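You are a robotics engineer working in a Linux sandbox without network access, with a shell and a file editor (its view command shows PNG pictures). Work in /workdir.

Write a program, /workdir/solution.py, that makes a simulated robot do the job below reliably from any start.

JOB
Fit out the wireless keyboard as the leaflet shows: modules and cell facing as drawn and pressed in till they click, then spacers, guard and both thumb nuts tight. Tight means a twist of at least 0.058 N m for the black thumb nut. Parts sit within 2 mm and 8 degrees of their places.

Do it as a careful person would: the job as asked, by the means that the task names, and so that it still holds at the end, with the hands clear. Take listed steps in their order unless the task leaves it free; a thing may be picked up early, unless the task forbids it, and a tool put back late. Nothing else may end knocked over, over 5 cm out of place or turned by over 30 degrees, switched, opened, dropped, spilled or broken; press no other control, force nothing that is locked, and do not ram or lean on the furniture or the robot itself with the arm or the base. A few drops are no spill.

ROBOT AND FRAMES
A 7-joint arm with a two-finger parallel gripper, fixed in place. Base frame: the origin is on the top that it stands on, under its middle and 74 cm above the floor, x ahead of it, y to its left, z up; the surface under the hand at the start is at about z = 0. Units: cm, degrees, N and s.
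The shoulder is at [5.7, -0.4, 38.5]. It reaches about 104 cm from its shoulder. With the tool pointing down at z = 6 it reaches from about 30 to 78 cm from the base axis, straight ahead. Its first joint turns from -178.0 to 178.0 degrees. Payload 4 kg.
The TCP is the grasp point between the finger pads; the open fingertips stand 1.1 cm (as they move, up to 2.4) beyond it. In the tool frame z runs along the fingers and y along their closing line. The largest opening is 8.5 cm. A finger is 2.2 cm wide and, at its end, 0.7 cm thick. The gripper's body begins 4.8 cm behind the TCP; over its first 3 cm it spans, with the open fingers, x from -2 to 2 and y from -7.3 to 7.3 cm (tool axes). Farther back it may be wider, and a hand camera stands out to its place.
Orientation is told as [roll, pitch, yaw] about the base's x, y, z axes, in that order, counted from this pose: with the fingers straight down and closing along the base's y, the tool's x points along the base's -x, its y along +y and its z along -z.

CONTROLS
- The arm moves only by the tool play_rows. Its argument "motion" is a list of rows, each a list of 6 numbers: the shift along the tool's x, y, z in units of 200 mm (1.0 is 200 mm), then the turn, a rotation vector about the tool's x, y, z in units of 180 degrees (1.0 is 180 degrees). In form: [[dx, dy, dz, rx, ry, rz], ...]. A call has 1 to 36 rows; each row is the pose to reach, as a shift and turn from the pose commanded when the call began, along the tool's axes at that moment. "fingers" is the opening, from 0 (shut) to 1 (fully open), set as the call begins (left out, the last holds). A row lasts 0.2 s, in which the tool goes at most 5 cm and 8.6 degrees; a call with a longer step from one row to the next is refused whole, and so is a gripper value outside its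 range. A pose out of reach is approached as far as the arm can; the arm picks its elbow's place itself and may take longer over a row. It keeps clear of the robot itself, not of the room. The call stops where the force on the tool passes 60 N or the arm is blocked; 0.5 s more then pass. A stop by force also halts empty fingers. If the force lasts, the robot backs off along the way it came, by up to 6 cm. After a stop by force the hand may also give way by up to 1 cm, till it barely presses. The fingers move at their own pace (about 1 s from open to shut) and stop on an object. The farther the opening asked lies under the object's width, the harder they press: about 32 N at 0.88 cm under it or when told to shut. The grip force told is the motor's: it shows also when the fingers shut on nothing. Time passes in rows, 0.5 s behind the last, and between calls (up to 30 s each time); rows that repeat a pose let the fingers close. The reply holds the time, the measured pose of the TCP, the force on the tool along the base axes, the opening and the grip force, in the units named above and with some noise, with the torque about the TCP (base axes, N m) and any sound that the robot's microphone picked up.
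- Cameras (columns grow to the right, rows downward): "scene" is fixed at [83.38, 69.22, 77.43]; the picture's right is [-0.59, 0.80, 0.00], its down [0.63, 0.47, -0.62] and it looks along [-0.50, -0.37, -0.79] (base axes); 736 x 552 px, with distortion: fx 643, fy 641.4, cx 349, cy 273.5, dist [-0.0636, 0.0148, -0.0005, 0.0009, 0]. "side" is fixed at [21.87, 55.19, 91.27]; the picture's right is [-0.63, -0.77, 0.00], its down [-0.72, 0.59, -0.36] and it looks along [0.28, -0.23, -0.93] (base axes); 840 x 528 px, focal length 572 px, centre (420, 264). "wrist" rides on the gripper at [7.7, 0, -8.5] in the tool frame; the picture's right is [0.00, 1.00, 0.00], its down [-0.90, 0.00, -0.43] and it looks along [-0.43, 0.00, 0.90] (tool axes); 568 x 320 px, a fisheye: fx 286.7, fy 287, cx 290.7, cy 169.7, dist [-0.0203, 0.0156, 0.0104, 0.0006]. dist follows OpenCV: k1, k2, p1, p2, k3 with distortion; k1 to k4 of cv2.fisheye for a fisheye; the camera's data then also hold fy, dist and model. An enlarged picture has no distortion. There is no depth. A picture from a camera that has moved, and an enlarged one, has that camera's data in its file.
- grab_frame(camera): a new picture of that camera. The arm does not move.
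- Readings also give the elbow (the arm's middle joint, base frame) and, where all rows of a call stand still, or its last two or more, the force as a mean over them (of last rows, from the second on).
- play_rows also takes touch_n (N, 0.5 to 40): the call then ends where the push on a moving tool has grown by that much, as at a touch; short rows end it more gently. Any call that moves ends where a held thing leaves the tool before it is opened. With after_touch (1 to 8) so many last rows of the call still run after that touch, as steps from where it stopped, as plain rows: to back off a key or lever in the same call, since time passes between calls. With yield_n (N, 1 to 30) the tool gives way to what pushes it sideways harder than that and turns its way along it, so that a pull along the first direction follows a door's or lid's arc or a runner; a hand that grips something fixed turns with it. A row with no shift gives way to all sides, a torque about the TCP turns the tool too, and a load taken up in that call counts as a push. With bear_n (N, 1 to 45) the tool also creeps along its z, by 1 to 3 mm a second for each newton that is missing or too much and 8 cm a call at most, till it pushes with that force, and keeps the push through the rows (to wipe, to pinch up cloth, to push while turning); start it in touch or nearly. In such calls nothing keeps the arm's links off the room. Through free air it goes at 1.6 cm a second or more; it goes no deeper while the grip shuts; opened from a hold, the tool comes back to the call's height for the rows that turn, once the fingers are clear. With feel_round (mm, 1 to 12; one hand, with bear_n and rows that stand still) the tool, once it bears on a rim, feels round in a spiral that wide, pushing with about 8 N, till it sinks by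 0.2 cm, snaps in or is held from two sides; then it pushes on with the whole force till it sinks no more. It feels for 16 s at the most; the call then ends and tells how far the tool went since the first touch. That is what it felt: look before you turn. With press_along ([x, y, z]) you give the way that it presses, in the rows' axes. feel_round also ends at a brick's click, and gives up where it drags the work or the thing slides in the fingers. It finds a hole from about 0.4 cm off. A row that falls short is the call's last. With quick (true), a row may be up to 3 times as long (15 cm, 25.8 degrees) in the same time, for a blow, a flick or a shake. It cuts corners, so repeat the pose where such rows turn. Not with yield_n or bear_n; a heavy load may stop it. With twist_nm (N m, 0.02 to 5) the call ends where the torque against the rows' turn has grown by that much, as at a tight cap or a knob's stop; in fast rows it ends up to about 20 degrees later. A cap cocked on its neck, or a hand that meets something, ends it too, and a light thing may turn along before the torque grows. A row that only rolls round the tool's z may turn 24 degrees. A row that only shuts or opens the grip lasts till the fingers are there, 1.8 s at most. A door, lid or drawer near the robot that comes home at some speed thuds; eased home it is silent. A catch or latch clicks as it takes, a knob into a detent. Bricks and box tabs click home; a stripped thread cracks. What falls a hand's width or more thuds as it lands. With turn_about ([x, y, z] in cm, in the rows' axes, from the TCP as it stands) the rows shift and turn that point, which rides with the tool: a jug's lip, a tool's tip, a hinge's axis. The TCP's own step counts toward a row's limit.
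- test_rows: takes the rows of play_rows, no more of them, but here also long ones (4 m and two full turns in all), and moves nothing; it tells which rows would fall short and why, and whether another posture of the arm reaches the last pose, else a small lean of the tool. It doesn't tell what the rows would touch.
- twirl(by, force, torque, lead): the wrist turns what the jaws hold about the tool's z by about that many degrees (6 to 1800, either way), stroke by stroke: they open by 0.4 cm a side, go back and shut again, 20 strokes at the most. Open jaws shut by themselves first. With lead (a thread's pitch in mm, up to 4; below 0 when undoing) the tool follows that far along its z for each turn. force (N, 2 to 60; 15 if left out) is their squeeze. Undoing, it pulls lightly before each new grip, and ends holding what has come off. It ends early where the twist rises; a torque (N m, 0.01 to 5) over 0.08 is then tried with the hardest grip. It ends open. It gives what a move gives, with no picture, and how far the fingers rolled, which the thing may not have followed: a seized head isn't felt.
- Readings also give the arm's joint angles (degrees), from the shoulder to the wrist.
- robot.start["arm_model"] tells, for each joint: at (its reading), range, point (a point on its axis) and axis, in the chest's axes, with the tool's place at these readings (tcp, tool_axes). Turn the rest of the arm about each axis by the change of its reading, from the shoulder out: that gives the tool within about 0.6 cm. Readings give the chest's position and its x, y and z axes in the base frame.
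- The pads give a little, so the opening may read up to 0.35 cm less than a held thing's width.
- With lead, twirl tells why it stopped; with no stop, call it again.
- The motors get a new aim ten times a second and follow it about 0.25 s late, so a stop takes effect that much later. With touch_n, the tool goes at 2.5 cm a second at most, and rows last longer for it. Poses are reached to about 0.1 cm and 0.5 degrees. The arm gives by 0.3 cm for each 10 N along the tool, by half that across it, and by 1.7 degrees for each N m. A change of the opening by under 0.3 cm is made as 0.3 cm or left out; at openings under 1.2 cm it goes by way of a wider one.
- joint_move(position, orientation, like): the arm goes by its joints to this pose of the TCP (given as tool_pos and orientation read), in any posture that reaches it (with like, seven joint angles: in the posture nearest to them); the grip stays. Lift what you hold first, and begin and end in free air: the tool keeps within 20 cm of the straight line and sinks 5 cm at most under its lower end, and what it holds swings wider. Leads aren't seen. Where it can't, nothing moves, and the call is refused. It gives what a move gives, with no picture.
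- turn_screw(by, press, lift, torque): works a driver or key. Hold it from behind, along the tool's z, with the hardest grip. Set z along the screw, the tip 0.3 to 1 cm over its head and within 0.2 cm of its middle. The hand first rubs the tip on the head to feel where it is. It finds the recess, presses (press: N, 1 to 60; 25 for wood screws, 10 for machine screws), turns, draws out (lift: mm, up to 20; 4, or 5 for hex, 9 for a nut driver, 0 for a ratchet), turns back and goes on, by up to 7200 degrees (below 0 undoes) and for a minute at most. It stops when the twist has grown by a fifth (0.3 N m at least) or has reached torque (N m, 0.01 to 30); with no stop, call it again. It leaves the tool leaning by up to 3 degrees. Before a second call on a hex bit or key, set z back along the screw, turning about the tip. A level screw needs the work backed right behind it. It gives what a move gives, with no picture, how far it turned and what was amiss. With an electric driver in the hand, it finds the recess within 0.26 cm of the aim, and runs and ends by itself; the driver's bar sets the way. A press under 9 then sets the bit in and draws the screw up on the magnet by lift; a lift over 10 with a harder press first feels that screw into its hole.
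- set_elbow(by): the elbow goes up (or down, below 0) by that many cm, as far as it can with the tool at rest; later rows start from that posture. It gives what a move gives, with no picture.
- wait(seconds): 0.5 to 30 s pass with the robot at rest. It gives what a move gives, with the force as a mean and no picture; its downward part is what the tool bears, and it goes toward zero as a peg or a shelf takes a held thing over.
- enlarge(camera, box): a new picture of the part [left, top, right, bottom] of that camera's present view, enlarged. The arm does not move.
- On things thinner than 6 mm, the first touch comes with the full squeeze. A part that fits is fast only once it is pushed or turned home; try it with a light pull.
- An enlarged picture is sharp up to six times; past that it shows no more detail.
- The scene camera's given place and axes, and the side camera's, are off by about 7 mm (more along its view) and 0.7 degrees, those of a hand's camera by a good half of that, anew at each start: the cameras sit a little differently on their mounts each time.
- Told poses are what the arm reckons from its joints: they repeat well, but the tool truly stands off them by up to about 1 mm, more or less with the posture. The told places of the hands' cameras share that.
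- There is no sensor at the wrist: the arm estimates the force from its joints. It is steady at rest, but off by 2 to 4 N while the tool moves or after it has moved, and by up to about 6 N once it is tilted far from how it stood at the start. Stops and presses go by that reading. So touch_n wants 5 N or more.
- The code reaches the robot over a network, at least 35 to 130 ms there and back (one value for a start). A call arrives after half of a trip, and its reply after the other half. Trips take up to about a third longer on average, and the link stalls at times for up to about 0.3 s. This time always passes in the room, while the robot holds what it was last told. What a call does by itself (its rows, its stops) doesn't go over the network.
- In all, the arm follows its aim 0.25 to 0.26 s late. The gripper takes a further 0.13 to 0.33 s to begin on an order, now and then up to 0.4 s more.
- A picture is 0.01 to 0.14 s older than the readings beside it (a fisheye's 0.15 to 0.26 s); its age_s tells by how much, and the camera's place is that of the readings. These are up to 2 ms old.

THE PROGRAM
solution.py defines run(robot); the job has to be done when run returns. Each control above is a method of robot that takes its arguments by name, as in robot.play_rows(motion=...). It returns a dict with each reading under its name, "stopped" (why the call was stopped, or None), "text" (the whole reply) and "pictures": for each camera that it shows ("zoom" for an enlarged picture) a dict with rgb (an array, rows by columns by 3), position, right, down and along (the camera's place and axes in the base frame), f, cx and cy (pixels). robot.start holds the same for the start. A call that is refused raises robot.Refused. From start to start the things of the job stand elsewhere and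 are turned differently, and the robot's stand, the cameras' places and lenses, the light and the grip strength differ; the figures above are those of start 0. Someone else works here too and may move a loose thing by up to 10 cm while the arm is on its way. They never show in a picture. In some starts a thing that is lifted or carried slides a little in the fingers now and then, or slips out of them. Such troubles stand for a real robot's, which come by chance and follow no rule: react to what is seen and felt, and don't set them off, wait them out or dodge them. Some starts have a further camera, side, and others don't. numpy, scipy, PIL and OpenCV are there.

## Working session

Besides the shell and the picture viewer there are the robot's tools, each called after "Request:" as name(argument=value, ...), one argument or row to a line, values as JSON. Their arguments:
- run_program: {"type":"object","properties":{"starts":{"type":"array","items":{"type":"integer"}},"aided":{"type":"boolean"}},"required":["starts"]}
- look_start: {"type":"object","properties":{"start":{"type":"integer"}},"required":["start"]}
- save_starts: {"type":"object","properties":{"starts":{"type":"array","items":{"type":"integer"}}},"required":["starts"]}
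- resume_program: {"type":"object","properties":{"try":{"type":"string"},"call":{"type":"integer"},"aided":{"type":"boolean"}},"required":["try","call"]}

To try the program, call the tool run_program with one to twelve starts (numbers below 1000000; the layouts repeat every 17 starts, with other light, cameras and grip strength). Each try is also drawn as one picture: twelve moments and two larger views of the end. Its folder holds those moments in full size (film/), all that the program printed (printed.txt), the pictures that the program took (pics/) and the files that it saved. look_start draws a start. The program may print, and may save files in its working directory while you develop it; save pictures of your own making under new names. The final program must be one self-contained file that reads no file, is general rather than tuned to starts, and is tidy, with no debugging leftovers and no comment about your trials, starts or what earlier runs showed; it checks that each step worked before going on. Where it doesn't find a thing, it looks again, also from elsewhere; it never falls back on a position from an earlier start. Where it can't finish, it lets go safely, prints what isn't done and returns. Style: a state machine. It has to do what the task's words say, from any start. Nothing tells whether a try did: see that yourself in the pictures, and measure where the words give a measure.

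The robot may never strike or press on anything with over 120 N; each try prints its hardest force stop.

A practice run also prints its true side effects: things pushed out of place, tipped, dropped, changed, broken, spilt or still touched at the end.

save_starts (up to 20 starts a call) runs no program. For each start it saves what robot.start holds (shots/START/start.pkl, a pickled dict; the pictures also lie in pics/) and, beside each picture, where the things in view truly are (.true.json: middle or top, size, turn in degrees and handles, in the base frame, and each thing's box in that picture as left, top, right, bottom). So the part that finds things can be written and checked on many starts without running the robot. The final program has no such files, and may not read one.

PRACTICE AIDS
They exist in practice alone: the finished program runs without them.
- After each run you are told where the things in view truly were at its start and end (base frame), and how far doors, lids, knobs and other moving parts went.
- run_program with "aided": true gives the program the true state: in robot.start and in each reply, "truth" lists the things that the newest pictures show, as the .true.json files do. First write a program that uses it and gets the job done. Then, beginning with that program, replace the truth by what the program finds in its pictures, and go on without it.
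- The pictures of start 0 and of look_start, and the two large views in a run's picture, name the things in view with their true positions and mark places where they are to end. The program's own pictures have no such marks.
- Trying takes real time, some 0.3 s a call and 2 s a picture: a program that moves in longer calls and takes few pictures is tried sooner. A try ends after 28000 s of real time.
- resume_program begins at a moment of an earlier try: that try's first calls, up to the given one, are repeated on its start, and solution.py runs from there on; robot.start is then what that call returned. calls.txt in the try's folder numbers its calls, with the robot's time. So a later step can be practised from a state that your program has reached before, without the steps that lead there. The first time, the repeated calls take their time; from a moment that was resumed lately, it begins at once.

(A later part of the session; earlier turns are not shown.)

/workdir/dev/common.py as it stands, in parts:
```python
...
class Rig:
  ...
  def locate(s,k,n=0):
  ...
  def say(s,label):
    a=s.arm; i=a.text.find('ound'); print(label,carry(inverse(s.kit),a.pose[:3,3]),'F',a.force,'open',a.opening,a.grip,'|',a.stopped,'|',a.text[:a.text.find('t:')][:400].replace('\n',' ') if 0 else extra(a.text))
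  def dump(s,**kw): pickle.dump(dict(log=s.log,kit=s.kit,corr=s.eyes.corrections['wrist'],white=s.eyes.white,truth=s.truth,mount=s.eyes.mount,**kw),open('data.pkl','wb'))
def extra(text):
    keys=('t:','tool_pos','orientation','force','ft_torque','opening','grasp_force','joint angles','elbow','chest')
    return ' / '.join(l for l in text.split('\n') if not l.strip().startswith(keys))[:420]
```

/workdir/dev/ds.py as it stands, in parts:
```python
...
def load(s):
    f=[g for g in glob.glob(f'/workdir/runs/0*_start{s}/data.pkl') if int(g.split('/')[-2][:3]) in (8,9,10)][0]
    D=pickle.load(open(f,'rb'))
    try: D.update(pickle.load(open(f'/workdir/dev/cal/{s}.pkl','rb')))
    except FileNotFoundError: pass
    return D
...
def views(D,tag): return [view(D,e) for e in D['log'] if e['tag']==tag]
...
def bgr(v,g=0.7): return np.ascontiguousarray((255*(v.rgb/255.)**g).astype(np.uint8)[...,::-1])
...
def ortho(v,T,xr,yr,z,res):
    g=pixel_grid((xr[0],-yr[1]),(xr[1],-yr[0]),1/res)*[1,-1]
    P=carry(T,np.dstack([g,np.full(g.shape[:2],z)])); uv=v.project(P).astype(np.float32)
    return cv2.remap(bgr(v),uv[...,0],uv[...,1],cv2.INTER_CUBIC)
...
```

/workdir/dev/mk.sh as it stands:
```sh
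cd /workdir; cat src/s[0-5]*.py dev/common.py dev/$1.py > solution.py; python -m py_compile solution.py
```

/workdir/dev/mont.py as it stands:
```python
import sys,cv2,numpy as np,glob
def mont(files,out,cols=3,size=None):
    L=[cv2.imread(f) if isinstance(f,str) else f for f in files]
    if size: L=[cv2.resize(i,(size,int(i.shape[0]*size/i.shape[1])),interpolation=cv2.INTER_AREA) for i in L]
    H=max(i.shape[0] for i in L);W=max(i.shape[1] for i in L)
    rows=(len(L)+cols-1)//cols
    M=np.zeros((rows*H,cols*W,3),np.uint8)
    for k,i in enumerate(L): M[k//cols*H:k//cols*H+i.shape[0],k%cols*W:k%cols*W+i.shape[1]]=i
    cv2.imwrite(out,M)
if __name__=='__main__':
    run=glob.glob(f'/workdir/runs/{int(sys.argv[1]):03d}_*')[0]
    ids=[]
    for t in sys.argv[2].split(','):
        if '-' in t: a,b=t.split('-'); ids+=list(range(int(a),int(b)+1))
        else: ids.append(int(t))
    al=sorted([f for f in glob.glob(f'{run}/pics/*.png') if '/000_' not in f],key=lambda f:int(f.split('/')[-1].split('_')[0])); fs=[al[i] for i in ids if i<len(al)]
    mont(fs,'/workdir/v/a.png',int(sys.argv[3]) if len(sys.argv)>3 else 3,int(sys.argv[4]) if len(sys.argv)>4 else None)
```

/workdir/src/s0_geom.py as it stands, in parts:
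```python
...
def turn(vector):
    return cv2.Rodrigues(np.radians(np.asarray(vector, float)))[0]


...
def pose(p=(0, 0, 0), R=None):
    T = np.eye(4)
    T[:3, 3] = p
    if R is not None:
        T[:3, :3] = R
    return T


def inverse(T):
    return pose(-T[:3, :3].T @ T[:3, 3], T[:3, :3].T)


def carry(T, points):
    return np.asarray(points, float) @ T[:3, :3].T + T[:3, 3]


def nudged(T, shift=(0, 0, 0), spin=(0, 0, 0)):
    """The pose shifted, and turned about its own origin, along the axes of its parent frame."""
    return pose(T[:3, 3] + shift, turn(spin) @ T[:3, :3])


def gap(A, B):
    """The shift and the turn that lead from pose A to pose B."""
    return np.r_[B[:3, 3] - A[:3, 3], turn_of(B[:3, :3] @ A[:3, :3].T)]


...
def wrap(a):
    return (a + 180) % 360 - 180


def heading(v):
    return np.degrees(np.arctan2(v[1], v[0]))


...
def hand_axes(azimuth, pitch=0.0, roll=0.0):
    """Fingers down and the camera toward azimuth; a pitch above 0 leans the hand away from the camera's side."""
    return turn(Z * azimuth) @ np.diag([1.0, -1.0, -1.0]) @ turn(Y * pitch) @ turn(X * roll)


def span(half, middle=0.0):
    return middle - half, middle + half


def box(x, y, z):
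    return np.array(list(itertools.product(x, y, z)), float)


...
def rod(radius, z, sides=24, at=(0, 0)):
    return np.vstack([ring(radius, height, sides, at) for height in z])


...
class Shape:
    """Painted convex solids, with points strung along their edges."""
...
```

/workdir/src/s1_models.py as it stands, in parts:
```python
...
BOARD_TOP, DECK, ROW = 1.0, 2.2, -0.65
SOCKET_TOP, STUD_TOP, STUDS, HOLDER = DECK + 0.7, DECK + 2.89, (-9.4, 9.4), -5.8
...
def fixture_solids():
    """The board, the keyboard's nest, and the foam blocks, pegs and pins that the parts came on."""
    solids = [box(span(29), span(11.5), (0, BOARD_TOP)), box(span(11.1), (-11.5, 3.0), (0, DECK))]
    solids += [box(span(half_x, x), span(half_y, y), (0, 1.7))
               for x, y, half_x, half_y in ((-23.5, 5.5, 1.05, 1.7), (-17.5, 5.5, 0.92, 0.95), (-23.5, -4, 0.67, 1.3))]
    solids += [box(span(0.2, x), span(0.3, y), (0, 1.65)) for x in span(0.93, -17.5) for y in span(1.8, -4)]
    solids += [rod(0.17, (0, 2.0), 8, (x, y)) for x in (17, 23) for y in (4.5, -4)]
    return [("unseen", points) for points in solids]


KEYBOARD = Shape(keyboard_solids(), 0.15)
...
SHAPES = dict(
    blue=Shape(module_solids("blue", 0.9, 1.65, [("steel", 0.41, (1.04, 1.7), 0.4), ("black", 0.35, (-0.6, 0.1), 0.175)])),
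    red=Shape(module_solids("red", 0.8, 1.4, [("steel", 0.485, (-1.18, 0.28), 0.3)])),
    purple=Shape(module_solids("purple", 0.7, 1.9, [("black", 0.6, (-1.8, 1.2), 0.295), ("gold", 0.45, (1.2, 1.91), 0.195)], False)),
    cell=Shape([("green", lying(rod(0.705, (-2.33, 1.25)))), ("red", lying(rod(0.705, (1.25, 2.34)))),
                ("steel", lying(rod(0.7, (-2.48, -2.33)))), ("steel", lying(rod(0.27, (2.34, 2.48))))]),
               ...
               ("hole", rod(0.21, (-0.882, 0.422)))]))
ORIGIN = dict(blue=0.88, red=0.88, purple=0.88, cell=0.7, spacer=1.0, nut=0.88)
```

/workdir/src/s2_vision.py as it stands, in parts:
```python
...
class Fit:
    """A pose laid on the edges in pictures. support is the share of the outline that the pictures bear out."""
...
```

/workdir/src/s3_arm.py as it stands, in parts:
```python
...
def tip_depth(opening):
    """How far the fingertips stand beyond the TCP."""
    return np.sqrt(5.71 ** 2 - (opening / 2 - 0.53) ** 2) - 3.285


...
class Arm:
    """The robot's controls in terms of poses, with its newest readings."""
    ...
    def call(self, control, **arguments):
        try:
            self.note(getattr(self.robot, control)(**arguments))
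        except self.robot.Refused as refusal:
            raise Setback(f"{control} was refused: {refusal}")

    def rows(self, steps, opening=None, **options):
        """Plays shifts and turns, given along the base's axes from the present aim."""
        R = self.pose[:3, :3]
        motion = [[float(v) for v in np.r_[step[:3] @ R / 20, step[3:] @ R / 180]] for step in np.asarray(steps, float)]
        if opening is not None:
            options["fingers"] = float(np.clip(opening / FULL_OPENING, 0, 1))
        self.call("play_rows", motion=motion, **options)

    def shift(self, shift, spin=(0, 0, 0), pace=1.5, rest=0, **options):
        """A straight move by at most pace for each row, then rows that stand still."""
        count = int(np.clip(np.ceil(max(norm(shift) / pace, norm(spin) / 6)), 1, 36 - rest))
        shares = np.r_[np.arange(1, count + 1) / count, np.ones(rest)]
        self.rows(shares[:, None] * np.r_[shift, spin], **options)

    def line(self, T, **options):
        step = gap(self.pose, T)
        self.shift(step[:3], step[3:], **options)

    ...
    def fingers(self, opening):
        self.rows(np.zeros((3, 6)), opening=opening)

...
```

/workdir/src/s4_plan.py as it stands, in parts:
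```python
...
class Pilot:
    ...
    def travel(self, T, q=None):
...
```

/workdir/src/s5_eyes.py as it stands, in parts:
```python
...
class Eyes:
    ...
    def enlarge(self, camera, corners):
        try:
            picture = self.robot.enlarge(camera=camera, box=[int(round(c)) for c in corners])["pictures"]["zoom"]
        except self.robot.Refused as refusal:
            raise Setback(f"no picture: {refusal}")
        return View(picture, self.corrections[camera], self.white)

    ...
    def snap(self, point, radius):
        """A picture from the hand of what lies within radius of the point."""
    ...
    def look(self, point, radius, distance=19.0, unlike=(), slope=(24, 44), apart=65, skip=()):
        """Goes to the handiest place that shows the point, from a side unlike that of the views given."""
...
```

View /workdir/v/a.png

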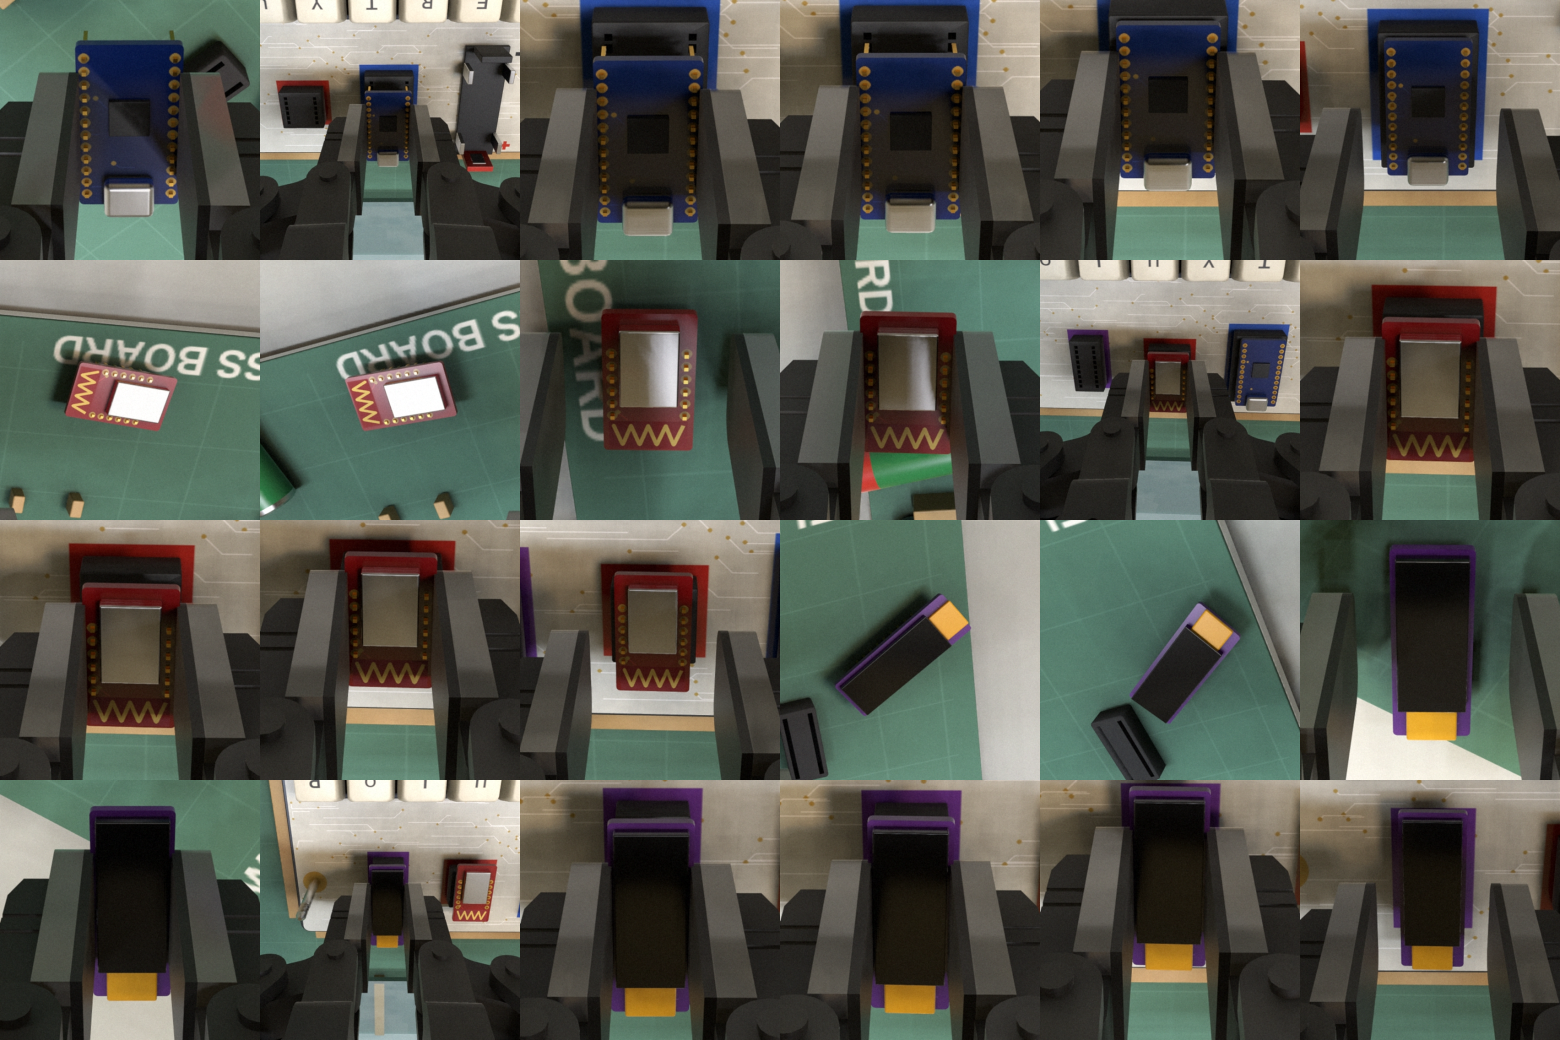

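```bash
cd /workdir; cat > dev/t11.py <<'E'
exec(open('/workdir/dev/ds.py').read())
ims=[]
for st in (1,2,9):
    D=load(st)
    V=views(D,'guard'); 
    for v in V: ims.append(ortho(v,D['kit'],(-11.5,11.5),(4.5,12.5),2.0,34))
ims.append(bgr(V[0])); ims.append(bgr(V[1]))
mont(ims[:6],'/workdir/v/a.png',2)
E
export OMP_NUM_THREADS=1 OPENBLAS_NUM_THREADS=1; python dev/t11.py; cat dev/fit2.py
```

```text
exec(open('/workdir/dev/fit_parts.py').read().split("if __name__")[0])
k=sys.argv[1]; PO=pickle.load(open(f'/workdir/dev/cal/{k}.pkl','rb')); G=[]
pat=Pattern(SHAPES[k],[Z,-Z])
for st in map(int,sys.argv[2].split(',')):
    D=load(st)
    for t in parts(D):
        if kind(t)!=k: continue
        V=views(D,t); T=PO[st,str(t['centre'])]
        if k=='nut' and t['tilt']==90:
            M=[Match(pat,v,np.array(t['centre']),1.5) for v in V]; [m.blur(0.03) for m in M]
            R=np.array([turn(Z*a)@turn(X*90) for a in range(0,360,3)]); tt=t['centre']+R[:,:,2]*0.2
            r=sum(m.rate(R,tt) for m in M); T=pose(tt[r.argmax()],R[r.argmax()]); print(r.max())
        f=Fit(SHAPES[k],T,V,(10,8,6,4,3,2),(1,1,1,2,2,5)); print(st,t['tilt'],round(f.support,2),end='; ')
        if f.support<0.45 and t['tilt']!=90: continue
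        for v,s in zip(V,f.slips): v.centre=v.centre+s
        G.append([[O['View'](dict(rgb=v.rgb,f=v.f,cx=v.centre[0],cy=v.centre[1]),v.pose[:3,:3],v.pose[:3,3]) for v in V],f.pose[:3,:3],f.pose[:3,3]]); PO[st,str(t['centre'])]=f.pose
pickle.dump(PO,open(f'/workdir/dev/cal/{k}.pkl','wb'))
def mod(P,row,n):
    S=[(box(pm(P['w']),pm(P['l']),(P['z0'],0.08)),'pcb')]
    for sx in (-1,1):
        S.append((box(pm(P['hw'],sx*row),pm(P['hl']),(P['hz'],P['z0'])),'black'))
        for j in range(n):
            y=(j-(n-1)/2)*.254
            S.append((box(pm(P['pw'],sx*row),pm(P['pw'],y),(P['pz'],P['hz'])),'gold'))
            if k!='purple': S.append((rod(.097,(.08,.082),12,(sx*row,y)),'gold'))
    for c in 'uc':
        if c+'w' in P: S.append((box(pm(P[c+'w']),(P[c+'0'],P[c+'1']),(.08,P[c+'z'])),'x'))
    return S
base=dict(z0=-.08,hz=-.33,pz=-.93,hw=.125,pw=.034)
if k=='blue': P=dict(base,w=.9,l=1.65,hl=1.524,uw=.43,u0=1.02,u1=1.73,uz=.39,cw=.35,c0=-.6,c1=.1,cz=.17); build=lambda P:mod(P,.762,12)
if k=='red': P=dict(base,w=.8,l=1.4,hl=.762,uw=.49,u0=-1.19,u1=.28,uz=.31); build=lambda P:mod(P,.635,6)
if k=='purple': P=dict(base,w=.7,l=1.9,hl=1.143,uw=.6,u0=-1.8,u1=1.2,uz=.29,cw=.45,c0=1.2,c1=1.91,cz=.19); build=lambda P:mod(P,.381,9)
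if k=='nut':
    P=dict(r=.79,z0=-.33,z1=.33,rt=.7,rb=.7,zb=-.42,rc=.47,zc=-.88,h=.21)
    build=lambda P:[(np.vstack([rod(P['r'],(P['z0'],P['z1'])),ring(P['rt'],.42),ring(P['rb'],P['zb'])]),'b'),(rod(P['rc'],(P['zc'],P['zb'])),'b'),(rod(P['h'],(P['zc']-.002,.422)),'h')]
if k=='spacer':
    P=dict(r=.6,l=1.0,h=.23); build=lambda P:[(rod(P['r'],pm(P['l']),6),'g'),(rod(P['h'],pm(P['l']+.002),6),'h')]
if k=='cell':
    P=dict(r=.7,y0=-2.3,y1=1.2,y2=2.35,rs=.68,rn=.27,yn=2.5,ye=-2.5); build=lambda P:[(lying(rod(P['r'],(P['y0'],P['y1']))),'g'),(lying(rod(P['r'],(P['y1'],P['y2']))),'r'),(lying(rod(P['rs'],(P['ye'],P['y0']))),'s'),(lying(rod(P['rn'],(P['y2'],P['yn']))),'s')]
P,m=O['fit_shape'](build,P,list(P),G,Ls=(5,4,3,3,2,2),spacing=0.08,prior=0.05)
print([round(float(g[2][2]),2) for g in G])
mont([O['overlay'](m,v,g[1],g[2],1.5,480 if k not in('nut','spacer') else 360) for g in G[:4] for v in g[0]],f'/workdir/v/{k}.png',4)
```

View /workdir/v/a.png

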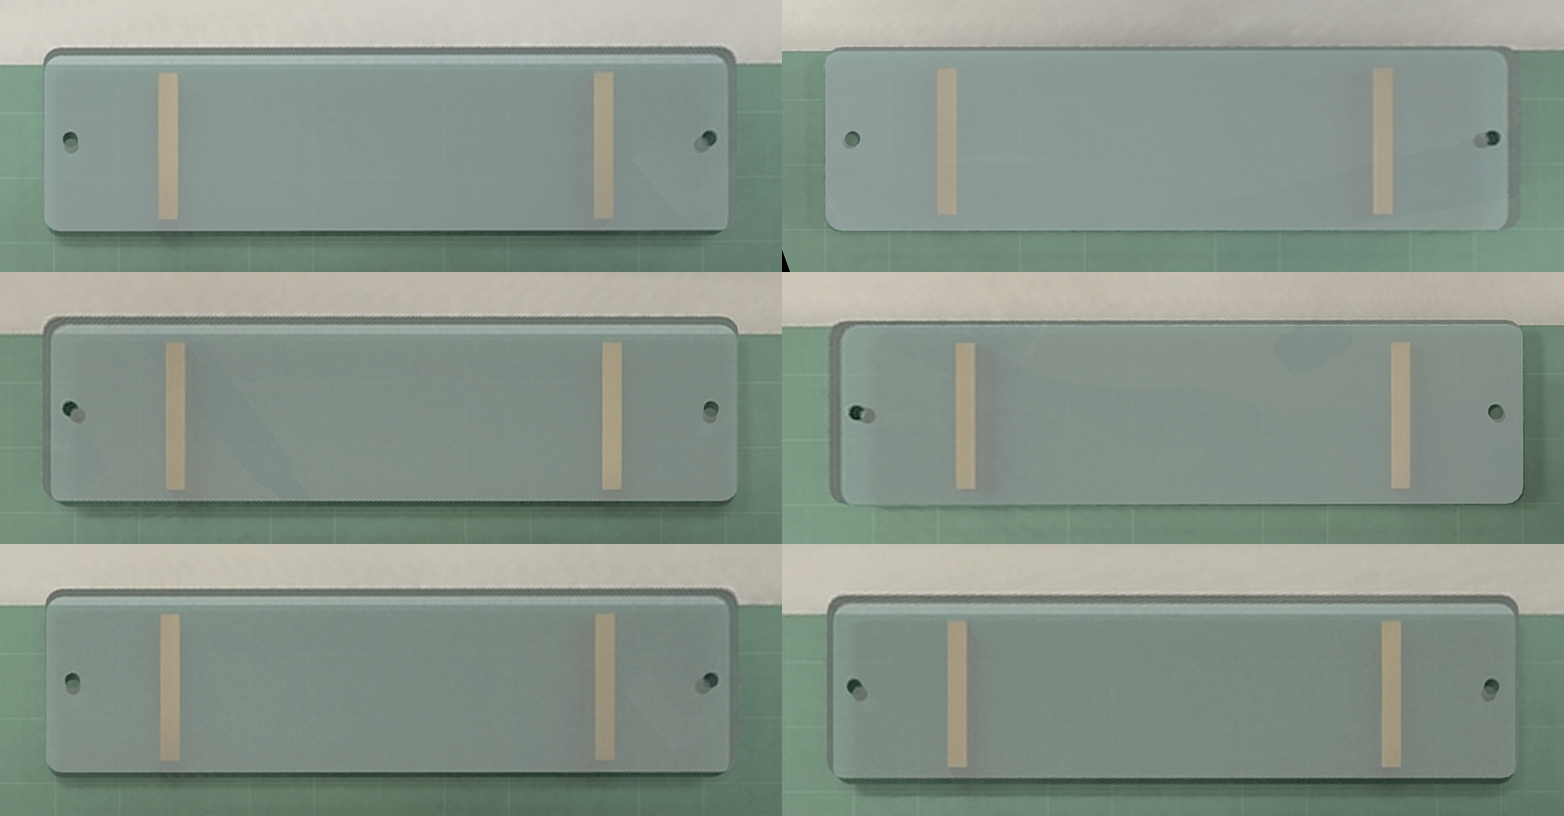

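```bash
cd /workdir; python - <<'E'
s=open('src/s1_models.py').read()
s=s.replace('''ORIGIN = dict(''','''SHAPES["guard"] = Shape([("glass", np.vstack([rod(0.5, span(0.15), 16, (x, y)) for x in span(9.7) for y in span(2.2)]))]
                        + [("hole", rod(0.22, (0.15, 0.152), 16, (x, 0))) for x in STUDS], 0.12)
ORIGIN = dict(''')
s=s.replace('''    solids += [rod(0.17''','''    solids += [box(span(0.3, x), span(2.2, 8.5), (0, 1.7)) for x in span(6.4)]
    solids += [rod(0.17''')
open('src/s1_models.py','w').write(s)
s=open('dev/common.py').read()
s=s.replace("keys=('t:',","keys=('joints allow','stopped in','mean force','t:',")
s=s.replace("'|',a.stopped,'|'","'|',(a.stopped or '')[:40],'|'")
open('dev/common.py','w').write(s)
E
cat > dev/x2.py <<'E'

def run(robot):
    g=Rig(robot); arm,eyes,pilot,kit=g.arm,g.eyes,g.pilot,g.kit
    def pick(k,P,G,w,rad=2.2):
        g.tag=k+' hold'
        arm.fingers(w+1.2); pilot.travel(nudged(G,Z*4)); arm.line(nudged(G,Z*0.5)); arm.line(G,rest=2); print('at',gap(arm.pose,G))
        arm.fingers(0); g.say('shut'); held=inverse(arm.pose)@P
        arm.shift(Z*5,rest=2); v=eyes.snap((arm.pose@held)[:3,3],rad)
        f=Fit(SHAPES[k],arm.pose@held,[v],(14,10,6,4,3,2),(.3,.3,.03,2,2,5)); print('inhand',f.support,gap(held,inverse(arm.pose)@f.pose)); return inverse(arm.pose)@f.pose
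    def over(k,S,held,up=0.4):
        T=S@inverse(held)
        pilot.travel(nudged(T,Z*4)); arm.line(nudged(T,Z*up),rest=2); print('aim',gap(arm.pose,nudged(T,Z*up)))
        v=eyes.snap(S[:3,3],5 if k!='guard' else 20); v.masks.append((SHAPES[k],arm.pose@held))
        fk=Fit(KEYBOARD,kit,[v],(8,6,4,3,2),(.2,.2,.02,.1,.1,.2)); print('kb',fk.support,gap(S,fk.pose@inverse(kit)@S))
        S=fk.pose@inverse(kit)@S; T=S@inverse(held); eyes.snap(S[:3,3],2.2); arm.line(nudged(T,Z*up),rest=2); print('aim',gap(arm.pose,nudged(T,Z*up))); return T
    try:
        k='cell'; P=g.locate(k); P=pose(P[:3,3],turn(Z*(heading(P[:3,1])-90)))
        held=pick(k,P,P@pose([0,0,tip_depth(1.4)-0.5],hand_axes(-90)),1.4,3)
        C=arm.pose@held; held=inverse(arm.pose)@pose(C[:3,3],turn(Z*(heading(C[:3,1])-90)))
        S=kit@pose([HOLDER,ROW,DECK+0.163+0.7]); T=over(k,S,held,1.6)
        arm.shift(-Z*2.0,pace=0.1,touch_n=6); g.say('touch'); print('  above',arm.pose[2,3]-T[2,3]); eyes.snap(S[:3,3],3)
        for i in range(9):
            arm.rows(np.zeros((4,6)),bear_n=4+3*i); g.say(f'bear {4+3*i}'); print('  above',arm.pose[2,3]-T[2,3])
        arm.fingers(2.2); arm.shift(Z*3); eyes.snap(S[:3,3],3.2)
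        for n in (0,1):
            k='spacer'; P=g.locate(k,n)
            a=min(range(0,360,60),key=lambda a:abs(wrap(heading(P[:3,0])+a-g.yaw+90))); P=P@pose(R=turn(Z*a))
            held=pick(k,P,P@pose([0,0,tip_depth(1.04)+0.1],hand_axes(0)),1.04)
            held[:3,:3]=hand_axes(0).T
            S=kit@pose([STUDS[n],ROW,DECK+1.0],turn(Z*-90)); T=over(k,S,held,3.2)
            arm.shift(-Z*3.5,pace=0.2,touch_n=6); g.say('touch'); print('  above',arm.pose[2,3]-T[2,3]); eyes.snap(S[:3,3],3)
            arm.rows(np.zeros((4,6)),bear_n=8); g.say('bear'); print('  above',arm.pose[2,3]-T[2,3])
            arm.fingers(2.0); arm.shift(Z*4); eyes.snap(S[:3,3],3.2)
        k='guard'; P=kit@pose([0,8.5,1.85]); V=[]; g.tag='guard'
        for i in range(2): V.append(eyes.look(P[:3,3],12,26,V,apart=40))
        f=Fit(SHAPES[k],P,V,(6,4,3,2),(1,1,.02,.1,.1,3)); print('guard',f.support,gap(P,f.pose)); P=f.pose
        held=pick(k,P,P@pose([0,0,tip_depth(5.4)-0.5],hand_axes(0)),5.4,20); eyes.snap(carry(arm.pose@held,[9.4,0,0]),2)
        S=kit@pose([0,ROW,DECK+2.15]); T=over(k,S,held,1.2); eyes.snap(carry(S,[9.4,0,0]),2)
        arm.shift(-Z*1.5,pace=0.1,touch_n=6); g.say('touch'); print('  above',arm.pose[2,3]-T[2,3]); eyes.snap(carry(S,[9.4,0,0]),2)
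        arm.rows(np.zeros((4,6)),bear_n=8); g.say('bear'); print('  above',arm.pose[2,3]-T[2,3])
        arm.fingers(6.4); arm.shift(Z*4); eyes.look(S[:3,3],12,26)
        for n in (0,1):
            k='nut'; P=g.locate(k,n); P=pose(P[:3,3],turn(Z*g.yaw))
            held=pick(k,P,P@pose([0,0,tip_depth(1.6)-0.5],hand_axes(-90)),1.6)
            held[:3,:3]=hand_axes(-90).T
            S=kit@pose([STUDS[n],ROW,DECK+2.3+0.88]); T=over(k,S,held,1.0)
            arm.shift(-Z*1.2,pace=0.1,touch_n=6); g.say('touch'); print('  above',arm.pose[2,3]-T[2,3]); eyes.snap(S[:3,3],2.2)
            for i in range(6):
                arm.call('twirl',by=720,force=15,torque=0.07,lead=0.7); g.say('twirl'); print('  above',arm.pose[2,3]-T[2,3]); eyes.snap(S[:3,3],2.2)
                if i==0: print(arm.text)
                if arm.stopped: break
            arm.fingers(2.6); arm.shift(Z*4); eyes.snap(S[:3,3],3.2)
    finally: g.dump()
E
sh dev/mk.sh x2
```

```text
(no output)
```

Request:
run_program(
  starts=[16],
  aided=true,
)

```text
start 16: the program ran to its end; ended at 636 s after 176 calls; force stops 0; side effects: none; picture: runs/012_start16/film.png
truly, at the start (base frame, cm): clear guard plate middle [42.2, 21.4, 1.9], turned 45.0 degrees; brass spacer middle [53.8, 31.3, 2.0], turned 65.0 degrees; brass spacer middle [62.5, 27.9, 2.0], turned 46.0 degrees; blue controller module middle [36.8, -2.0, 1.6], turned 94.0 degrees; red radio module middle [41.8, -4.7, 1.6], turned -50.0 degrees; purple display module middle [33.7, -7.8, 1.6], turned 166.0 degrees; green cell middle [45.9, -0.8, 1.7], turned -124.0 degrees; black thumb nut middle [67.7, 24.8, 1.7], turned -55.0 degrees; black thumb nut middle [54.4, 37.5, 1.7], turned -10.0 degrees; leaflet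 middle [26.3, 29.9, 13.3], turned 45.0 degrees; green kit board middle [48.2, 15.4, 1.0], turned 45.0 degrees; wireless keyboard middle [51.2, 12.5, 3.0], turned 45.0 degrees
truly, at the end (base frame, cm): clear guard plate middle [48.6, 15.0, 4.3], turned 45.0 degrees; brass spacer middle [42.0, 8.4, 3.2], turned 44.0 degrees; brass spacer middle [55.3, 21.7, 3.2], turned 44.0 degrees; blue controller module middle [36.8, -2.1, 1.6], turned 94.0 degrees; red radio module middle [41.8, -4.7, 1.6], turned -50.0 degrees; purple display module middle [33.7, -7.8, 1.6], turned 166.0 degrees; green cell middle [44.5, 10.9, 3.1], turned 45.0 degrees; black thumb nut middle [42.0, 8.4, 5.1], turned -86.0 degrees; black thumb nut middle [55.3, 21.7, 5.1], turned -32.0 degrees; wireless keyboard middle [51.2, 12.5, 3.0], turned 45.0 degrees; green kit board middle [48.2, 15.4, 1.0], turned 45.0 degrees; leaflet middle [26.3, 29.9, 13.3], turned 45.0 degrees
720.0 / strokes: 6
  above 0.35438361825367615
t: 287.0
tool_pos: [41.96, 8.41, 7.6]
orientation: [-0.5, -0.3, 135.0]
force: [-0.6, -1.8, 1.7]
mean force: [-0.94, -1.7, 1.54]
ft_torque: [0.32, -0.17, -0.1]
opening: 2.54
grasp_force: 0.1
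joint angles: [17.0, 43.5, 6.2, 122.3, -18.9, 14.9, -39.2]
elbow: [33.89, 7.89, 69.0]
chest position: [-0.02, 0.01, 38.48]
chest axes: [[1.0, 0.0, 0.0], [0.0, 1.0, 0.0], [0.0, 0.0, 1.0]]
fingers rolled: 720.0
strokes: 6
twirl [-9.458 -0.615  7.511] F [-2.4 -0.5  1.1] open 2.54 0.1 |  | fingers rolled: 720.0 / strokes: 6
  above 0.21438361825367647
twirl [-9.487 -0.587  7.391] F [-1.6 -2.1  0.5] open 2.54 0.0 |  | fingers rolled: 720.0 / strokes: 6
  above 0.09438361825367636
twirl [-9.473 -0.587  7.381] F [-0.4 -0.7 -0.3] open 2.54 0.0 | the twist at the wrist rose to the torqu | fingers rolled: 17.0 / strokes: 2 / stopped: the twist at the wrist rose to the torque asked for
  above 0.08438361825367657
nut found [54.507 37.553  1.825] 0.88 [54.4, 37.5, 1.7]
at [ 0.007 -0.017  0.054 -0.071  0.071  0.049]
shut [20.032 11.219  3.741] F [ 0.9 -1.   0.9] open 1.6 22.9 |  | 
inhand 0.616861 [ 0.04  -0.059 -0.003  0.474 -0.608 -0.937]
aim [ 0.006 -0.005 -0.039 -0.071  0.212 -0.051]
kb 0.4782267 [-0.001  0.021 -0.01  -0.017 -0.    -0.026]
aim [ 0.035 -0.003  0.091 -0.088  0.212 -0.077]
touch [ 9.358 -0.592  7.621] F [-0.3 -1.   1.4] open 1.6 22.7 | stopped in row 9: the force on the tool  | 
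  above 0.389311285361968
twirl [ 9.365 -0.542  7.531] F [-0.9 -0.1  0.7] open 2.54 0.1 |  | fingers rolled: 720.0 / strokes: 6
  above 0.29931128536196816
t: 501.3
tool_pos: [55.26, 21.7, 7.48]
orientation: [0.3, 0.6, 134.9]
force: [-0.9, -0.1, 0.7]
mean force: [-0.93, -0.11, 0.8]
ft_torque: [0.17, -0.21, -0.05]
opening: 2.54
grasp_force: 0.1
joint angles: [29.8, 54.5, 10.0, 87.2, -11.8, 39.4, -59.8]
elbow: [36.09, 16.6, 62.8]
chest position: [-0.02, 0.01, 38.48]
chest axes: [[1.0, 0.0, 0.0], [0.0, 1.0, 0.0], [0.0, 0.0, 1.0]]
fingers rolled: 720.0
strokes: 6
twirl [ 9.407 -0.571  7.411] F [-0.5 -1.1 -1.2] open 2.54 0.0 |  | fingers rolled: 720.0 / strokes: 6
  above 0.17931128536196805
twirl [ 9.372 -0.521  7.171] F [-0.5 -0.8  0.7] open 2.54 0.2 |  | fingers rolled: 720.0 / strokes: 6
  above -0.06068871463803216
twirl [ 9.358 -0.493  7.181] F [-1.1 -1.2  0.1] open 2.54 0.0 | the twist at the wrist rose to the torqu | fingers rolled: 27.0 / strokes: 2 / stopped: the twist at the wrist rose to the torque asked for
  above -0.05068871463803237
```

```bash
cd /workdir; grep -vE '^(t:|tool_pos|orient|force|mean f|ft_t|opening|grasp_|joint ang|elbow|chest)' runs/012_start16/printed.txt | head -75 | cut -c1-170; ls runs/012_start16/pics | wc -l;  python dev/mont.py 12 12-59 8 200
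```

```text
cell found [45.963 -0.695  1.338] 0.68 [45.9, -0.8, 1.7]
at [-0.367 -0.455 -0.629 -0.51   0.686 -0.468]
shut [-12.378  -9.782   4.181] F [-2.2  7.2 27. ] open 1.4 22.8 |  | 
inhand 0.17628087 [-0.064  0.002  0.001 -0.007  0.424 -0.142]
aim [-0.059  0.03  -0.041  0.    -0.     0.287]
kb 0.85882664 [-0.018  0.004  0.03  -0.064  0.025  0.017]
aim [ 0.014  0.017 -0.041 -0.064  0.025 -0.196]
touch [-6.489 -0.585  6.441] F [-1.7 -0.6  1.2] open 1.36 22.8 | stopped in row 14: the force on the tool | 
  above 0.5707107064599866
bear 4 [-6.467 -0.592  6.431] F [-2.3 -1.   5.7] open 1.36 22.4 |  | 
  above 0.5607107064599868
bear 7 [-6.467 -0.592  6.431] F [-1.6 -1.5  7.8] open 1.36 22.7 |  | 
  above 0.5607107064599868
bear 10 [-6.319 -0.57   6.351] F [0.9 1.5 1.7] open 1.36 23.0 |  | 
  above 0.4807107064599867
bear 13 [-6.071 -0.549  5.991] F [1.7 2.9 9.3] open 1.36 22.7 |  | 
  above 0.12071070645998727
bear 16 [-5.93  -0.535  5.551] F [ 1.2  5.  12.7] open 1.36 23.0 |  | heard: snap
  above -0.3192892935400131
bear 19 [-5.93  -0.535  5.541] F [ 0.1  4.5 18.1] open 1.36 22.8 |  | 
  above -0.3292892935400129
bear 22 [-5.937 -0.542  5.531] F [-1.   4.2 22.5] open 1.36 23.0 |  | 
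  above -0.3392892935400127
bear 25 [-5.944 -0.549  5.531] F [-1.3  3.9 25. ] open 1.36 22.4 |  | 
  above -0.3392892935400127
bear 28 [-5.944 -0.549  5.521] F [-1.9  3.8 27.2] open 1.36 23.2 |  | 
  above -0.34928929354001337
spacer found [53.826 31.385  1.856] 0.85 [53.8, 31.3, 2.0]
at [ 0.106  0.065 -0.029 -0.001  0.228 -0.082]
shut [15.078  7.347  4.461] F [-0.5 -1.9  1.6] open 1.21 22.6 |  | 
inhand 0.7437063 [-0.009  0.059 -0.015  0.016  0.601  0.317]
aim [-0.001 -0.029 -0.052 -0.    -0.141 -0.051]
kb 0.8148463 [-0.007 -0.049 -0.002 -0.001 -0.007  0.027]
aim [-0.038 -0.048 -0.004  0.07   0.347 -0.024]
touch [-9.48  -0.58   5.681] F [-1.7 -1.3  1.4] open 1.21 22.7 | stopped in row 18: the force on the tool | 
  above -0.056206793878000205
bear [-9.473 -0.587  5.671] F [-2.7 -1.7  8.2] open 1.21 22.6 |  | 
  above -0.06620679387799999
spacer found [62.585 27.912  1.977] 0.91 [62.5, 27.9, 2.0]
at [ 0.115 -0.019 -0.028 -0.204 -0.069 -0.257]
shut [18.869 -1.227  4.581] F [ 0.2 -1.5 -0.2] open 1.21 22.9 |  | 
inhand 0.84269714 [ 0.003  0.056  0.009 -0.066 -0.368  0.154]
aim [ 0.021  0.02  -0.029 -0.353  0.071  0.15 ]
kb 0.9424777 [-0.019 -0.003  0.002  0.005 -0.03   0.096]
aim [-0.019  0.007 -0.026  0.146 -0.031  0.246]
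touch [ 9.372 -0.563  5.771] F [ 0.1 -1.8 -0.4] open 1.21 22.4 | stopped in row 18: the force on the tool | 
  above 0.0062596422093124104
bear [ 9.393 -0.571  5.771] F [-2.8 -3.3  8.9] open 1.21 23.1 |  | 
  above 0.0062596422093124104
guard 0.7969824 [ 0.029 -0.02   0.006  0.008  0.065  0.088]
at [ 0.015  0.033  0.001  0.008 -0.076  0.138]
shut [-0.034  8.444  3.381] F [-1.1 -1.2  1. ] open 5.38 22.7 |  | 
inhand 0.8269139 [0.181 0.094 0.07  7.079 0.307 0.074]
aim [ 0.096  0.016 -0.006 -0.213  0.168 -0.033]
kb 0.0 [ 0.  0.  0. -0.  0. -0.]
aim [-0.024  0.046 -0.006 -0.281 -0.327 -0.13 ]
touch [-0.082 -0.437  5.911] F [-0.3  0.1  0.5] open 5.38 23.0 | stopped in row 15: the force on the tool | 
  above -0.014428812467635055
bear [-0.068 -0.452  5.911] F [-3.  -1.4  7.5] open 5.38 22.4 |  | 
  above -0.014428812467635055
nut found [67.753 24.762  1.843] 0.85 [67.7, 24.8, 1.7]
at [ 0.003 -0.058  0.002  0.     0.283  0.049]
shut [20.409 -7.158  3.811] F [-0.2 -1.1  0.2] open 1.6 22.8 |  | 
inhand 0.7677286 [-0.072 -0.07  -0.002  1.529  0.061  0.102]
aim [-0.027  0.014 -0.026 -0.212 -0.07   0.05 ]
kb 0.50538665 [-0.009 -0.023  0.002 -0.024 -0.002  0.024]
aim [-0.055 -0.018 -0.034 -0.236 -0.073  0.074]
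touch [-9.43  -0.658  7.701] F [-2.6 -0.6  1.3] open 1.56 22.8 | stopped in row 9: the force on the tool  | 
  above 0.40438361825367686
twirl [-9.437 -0.552  7.651] F [-0.6 -1.8  1.7] open 2.54 0.1 |  | fingers rolled: 720.0 / strokes: 6
  above 0.35438361825367615
fingers rolled: 720.0
strokes: 6
twirl [-9.458 -0.615  7.511] F [-2.4 -0.5  1.1] open 2.54 0.1 |  | fingers rolled: 720.0 / strokes: 6
  above 0.21438361825367647
128
```

View /workdir/v/a.png

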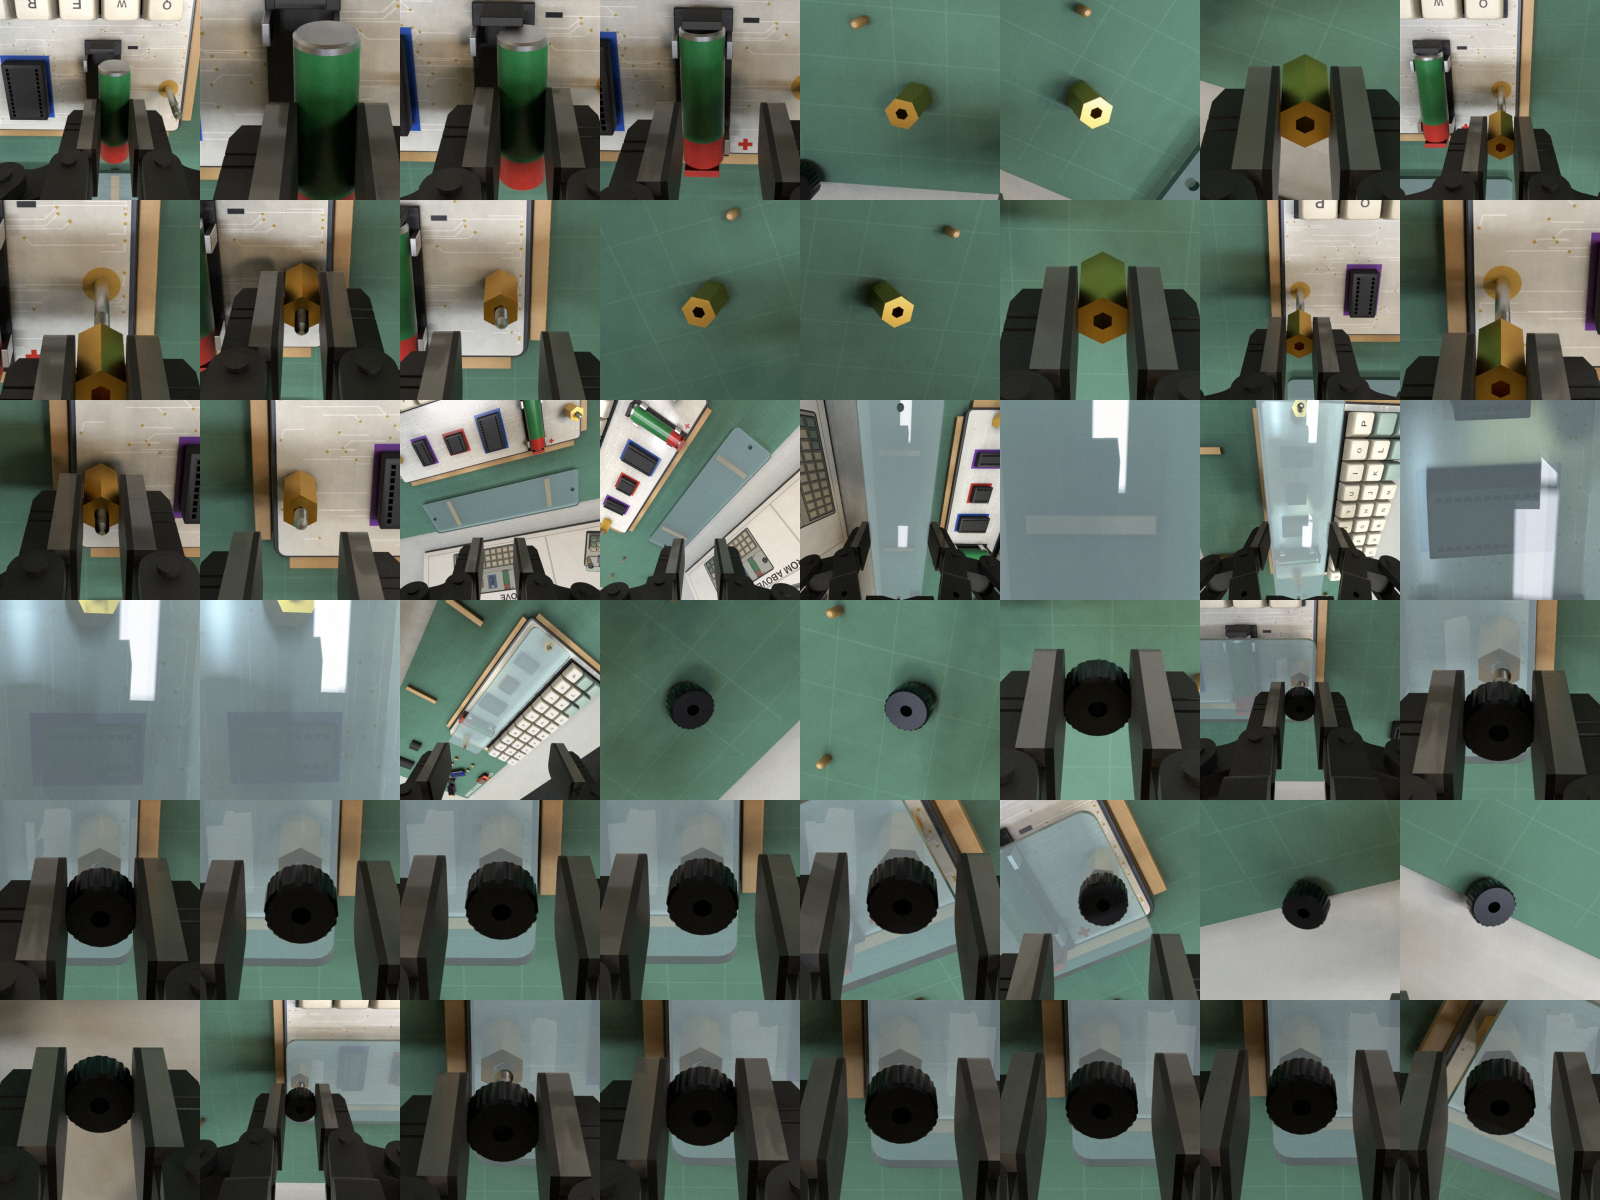

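```bash
cd /workdir; grep -n twirl runs/012_start16/calls.txt | cut -c1-200; tail -5 runs/012_start16/calls.txt | cut -c1-200
cat > dev/x3.py <<'E'

def run(robot):
    arm=Arm(robot)
    def ang():
        r=robot.enlarge(camera='wrist',box=[240,170,340,270]); return [(t['centre'],t['yaw']) for t in r['truth'] if t['name'].startswith('black')]
    print(ang(), [t for t in robot.start.get('truth',[]) if t['name'].startswith('black')])
    for tq in (0.07,0.07,0.08,0.08,0.1,0.1,0.12,0.15,0.2,0.25,0.3,0.4):
        arm.call('twirl',by=120,force=15,torque=tq,lead=0.7); print(tq,arm.pose[:3,3],extra(arm.text),ang())
E
sh dev/mk.sh x3
```

```text
137:137 287.0 s twirl
139:139 346.1 s twirl
141:141 404.8 s twirl
143:143 418.2 s twirl
166:166 501.3 s twirl
168:168 560.1 s twirl
170:170 619.0 s twirl
172:172 633.0 s twirl
172 633.0 s twirl
173 633.1 s enlarge
174 634.3 s play_rows
175 635.5 s play_rows
176 635.6 s enlarge
```

Request:
resume_program(
  try="012_start16",
  call=172,
  aided=true,
)

```text
start 16: the program ran to its end; ended at 809 s after 25 calls; force stops 0; side effects: none; picture: runs/013_start16/film.png
truly, at the start (base frame, cm): clear guard plate middle [42.2, 21.4, 1.9], turned 45.0 degrees; brass spacer middle [53.8, 31.3, 2.0], turned 65.0 degrees; brass spacer middle [62.5, 27.9, 2.0], turned 46.0 degrees; blue controller module middle [36.8, -2.0, 1.6], turned 94.0 degrees; red radio module middle [41.8, -4.7, 1.6], turned -50.0 degrees; purple display module middle [33.7, -7.8, 1.6], turned 166.0 degrees; green cell middle [45.9, -0.8, 1.7], turned -124.0 degrees; black thumb nut middle [67.7, 24.8, 1.7], turned -55.0 degrees; black thumb nut middle [54.4, 37.5, 1.7], turned -10.0 degrees; leaflet middle [26.3, 29.9, 13.3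], turned 45.0 degrees; green kit board middle [48.2, 15.4, 1.0], turned 45.0 degrees; wireless keyboard middle [51.2, 12.5, 3.0], turned 45.0 degrees
truly, at the end (base frame, cm): clear guard plate middle [48.6, 15.0, 4.3], turned 45.0 degrees; brass spacer middle [42.0, 8.4, 3.2], turned 44.0 degrees; brass spacer middle [55.3, 21.7, 3.2], turned 44.0 degrees; blue controller module middle [36.8, -2.1, 1.6], turned 94.0 degrees; red radio module middle [41.8, -4.7, 1.6], turned -50.0 degrees; purple display module middle [33.7, -7.8, 1.6], turned 166.0 degrees; green cell middle [44.5, 10.9, 3.1], turned 45.0 degrees; black thumb nut middle [42.0, 8.4, 5.1], turned -86.0 degrees; black thumb nut middle [55.3, 21.7, 5.1], turned -62.0 degrees; green kit board middle [48.2, 15.4, 1.0], turned 45.0 degrees; wireless keyboard middle [51.2, 12.5, 3.0], turned 45.0 degrees; leaflet middle [26.3, 29.9, 13.3], turned 45.0 degrees
[([42.0, 8.4, 5.1], -86.0), ([55.3, 21.7, 5.1], -32.0)] [{'name': 'black thumb nut', 'centre': [42.0, 8.4, 5.1], 'size': [1.6, 1.6, 1.3], 'yaw': -86.0, 'tilt': 0, 'foot_top_z': [4.5, 5.8]}, {'name': 'black thumb nut', 'centre': [55.3, 21.7, 5.1], 'size': [1.6, 1.6, 1.3], 'yaw': -32.0, 'tilt': 0, 'foot_top_z': [4.5, 5.8]}]
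0.07 [55.2  21.71  7.12] fingers rolled: 2.0 / strokes: 2 / stopped: the twist at the wrist rose to the torque asked for [([42.0, 8.4, 5.1], -86.0), ([55.3, 21.7, 5.1], -34.0)]
0.07 [55.2  21.71  7.1 ] fingers rolled: 1.0 / strokes: 2 / stopped: the twist at the wrist rose to the torque asked for [([42.0, 8.4, 5.1], -86.0), ([55.3, 21.7, 5.1], -36.0)]
0.08 [55.18 21.73  7.09] fingers rolled: 1.0 / strokes: 2 / stopped: the twist at the wrist rose to the torque asked for [([42.0, 8.4, 5.1], -86.0), ([55.3, 21.7, 5.1], -41.0)]
0.08 [55.2  21.72  7.09] fingers rolled: 1.0 / strokes: 2 / stopped: the twist at the wrist rose to the torque asked for [([42.0, 8.4, 5.1], -86.0), ([55.3, 21.7, 5.1], -46.0)]
0.1 [55.23 21.7   7.08] fingers rolled: 2.0 / strokes: 2 / stopped: the twist at the wrist rose to the torque asked for [([42.0, 8.4, 5.1], -86.0), ([55.3, 21.7, 5.1], -48.0)]
0.1 [55.22 21.71  7.08] fingers rolled: 2.0 / strokes: 2 / stopped: the twist at the wrist rose to the torque asked for [([42.0, 8.4, 5.1], -86.0), ([55.3, 21.7, 5.1], -51.0)]
0.12 [55.2  21.76  7.07] fingers rolled: 2.0 / strokes: 2 / stopped: the twist at the wrist rose to the torque asked for [([42.0, 8.4, 5.1], -86.0), ([55.3, 21.7, 5.1], -53.0)]
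0.15 [55.22 21.74  7.06] fingers rolled: 2.0 / strokes: 2 / stopped: the twist at the wrist rose to the torque asked for [([42.0, 8.4, 5.1], -86.0), ([55.3, 21.7, 5.1], -56.0)]
0.2 [55.24 21.66  7.1 ] fingers rolled: 120.0 / strokes: 2 [([42.0, 8.4, 5.1], -86.0), ([55.3, 21.7, 5.1], -58.0)]
0.25 [55.23 21.66  7.17] fingers rolled: 120.0 / strokes: 2 [([42.0, 8.4, 5.1], -86.0), ([55.3, 21.7, 5.1], -60.0)]
0.3 [55.31 21.68  7.2 ] fingers rolled: 120.0 / strokes: 2 [([42.0, 8.4, 5.1], -86.0), ([55.3, 21.7, 5.1], -61.0)]
0.4 [55.32 21.69  7.21] fingers rolled: 120.0 / strokes: 2 [([42.0, 8.4, 5.1], -86.0), ([55.3, 21.7, 5.1], -62.0)]
```

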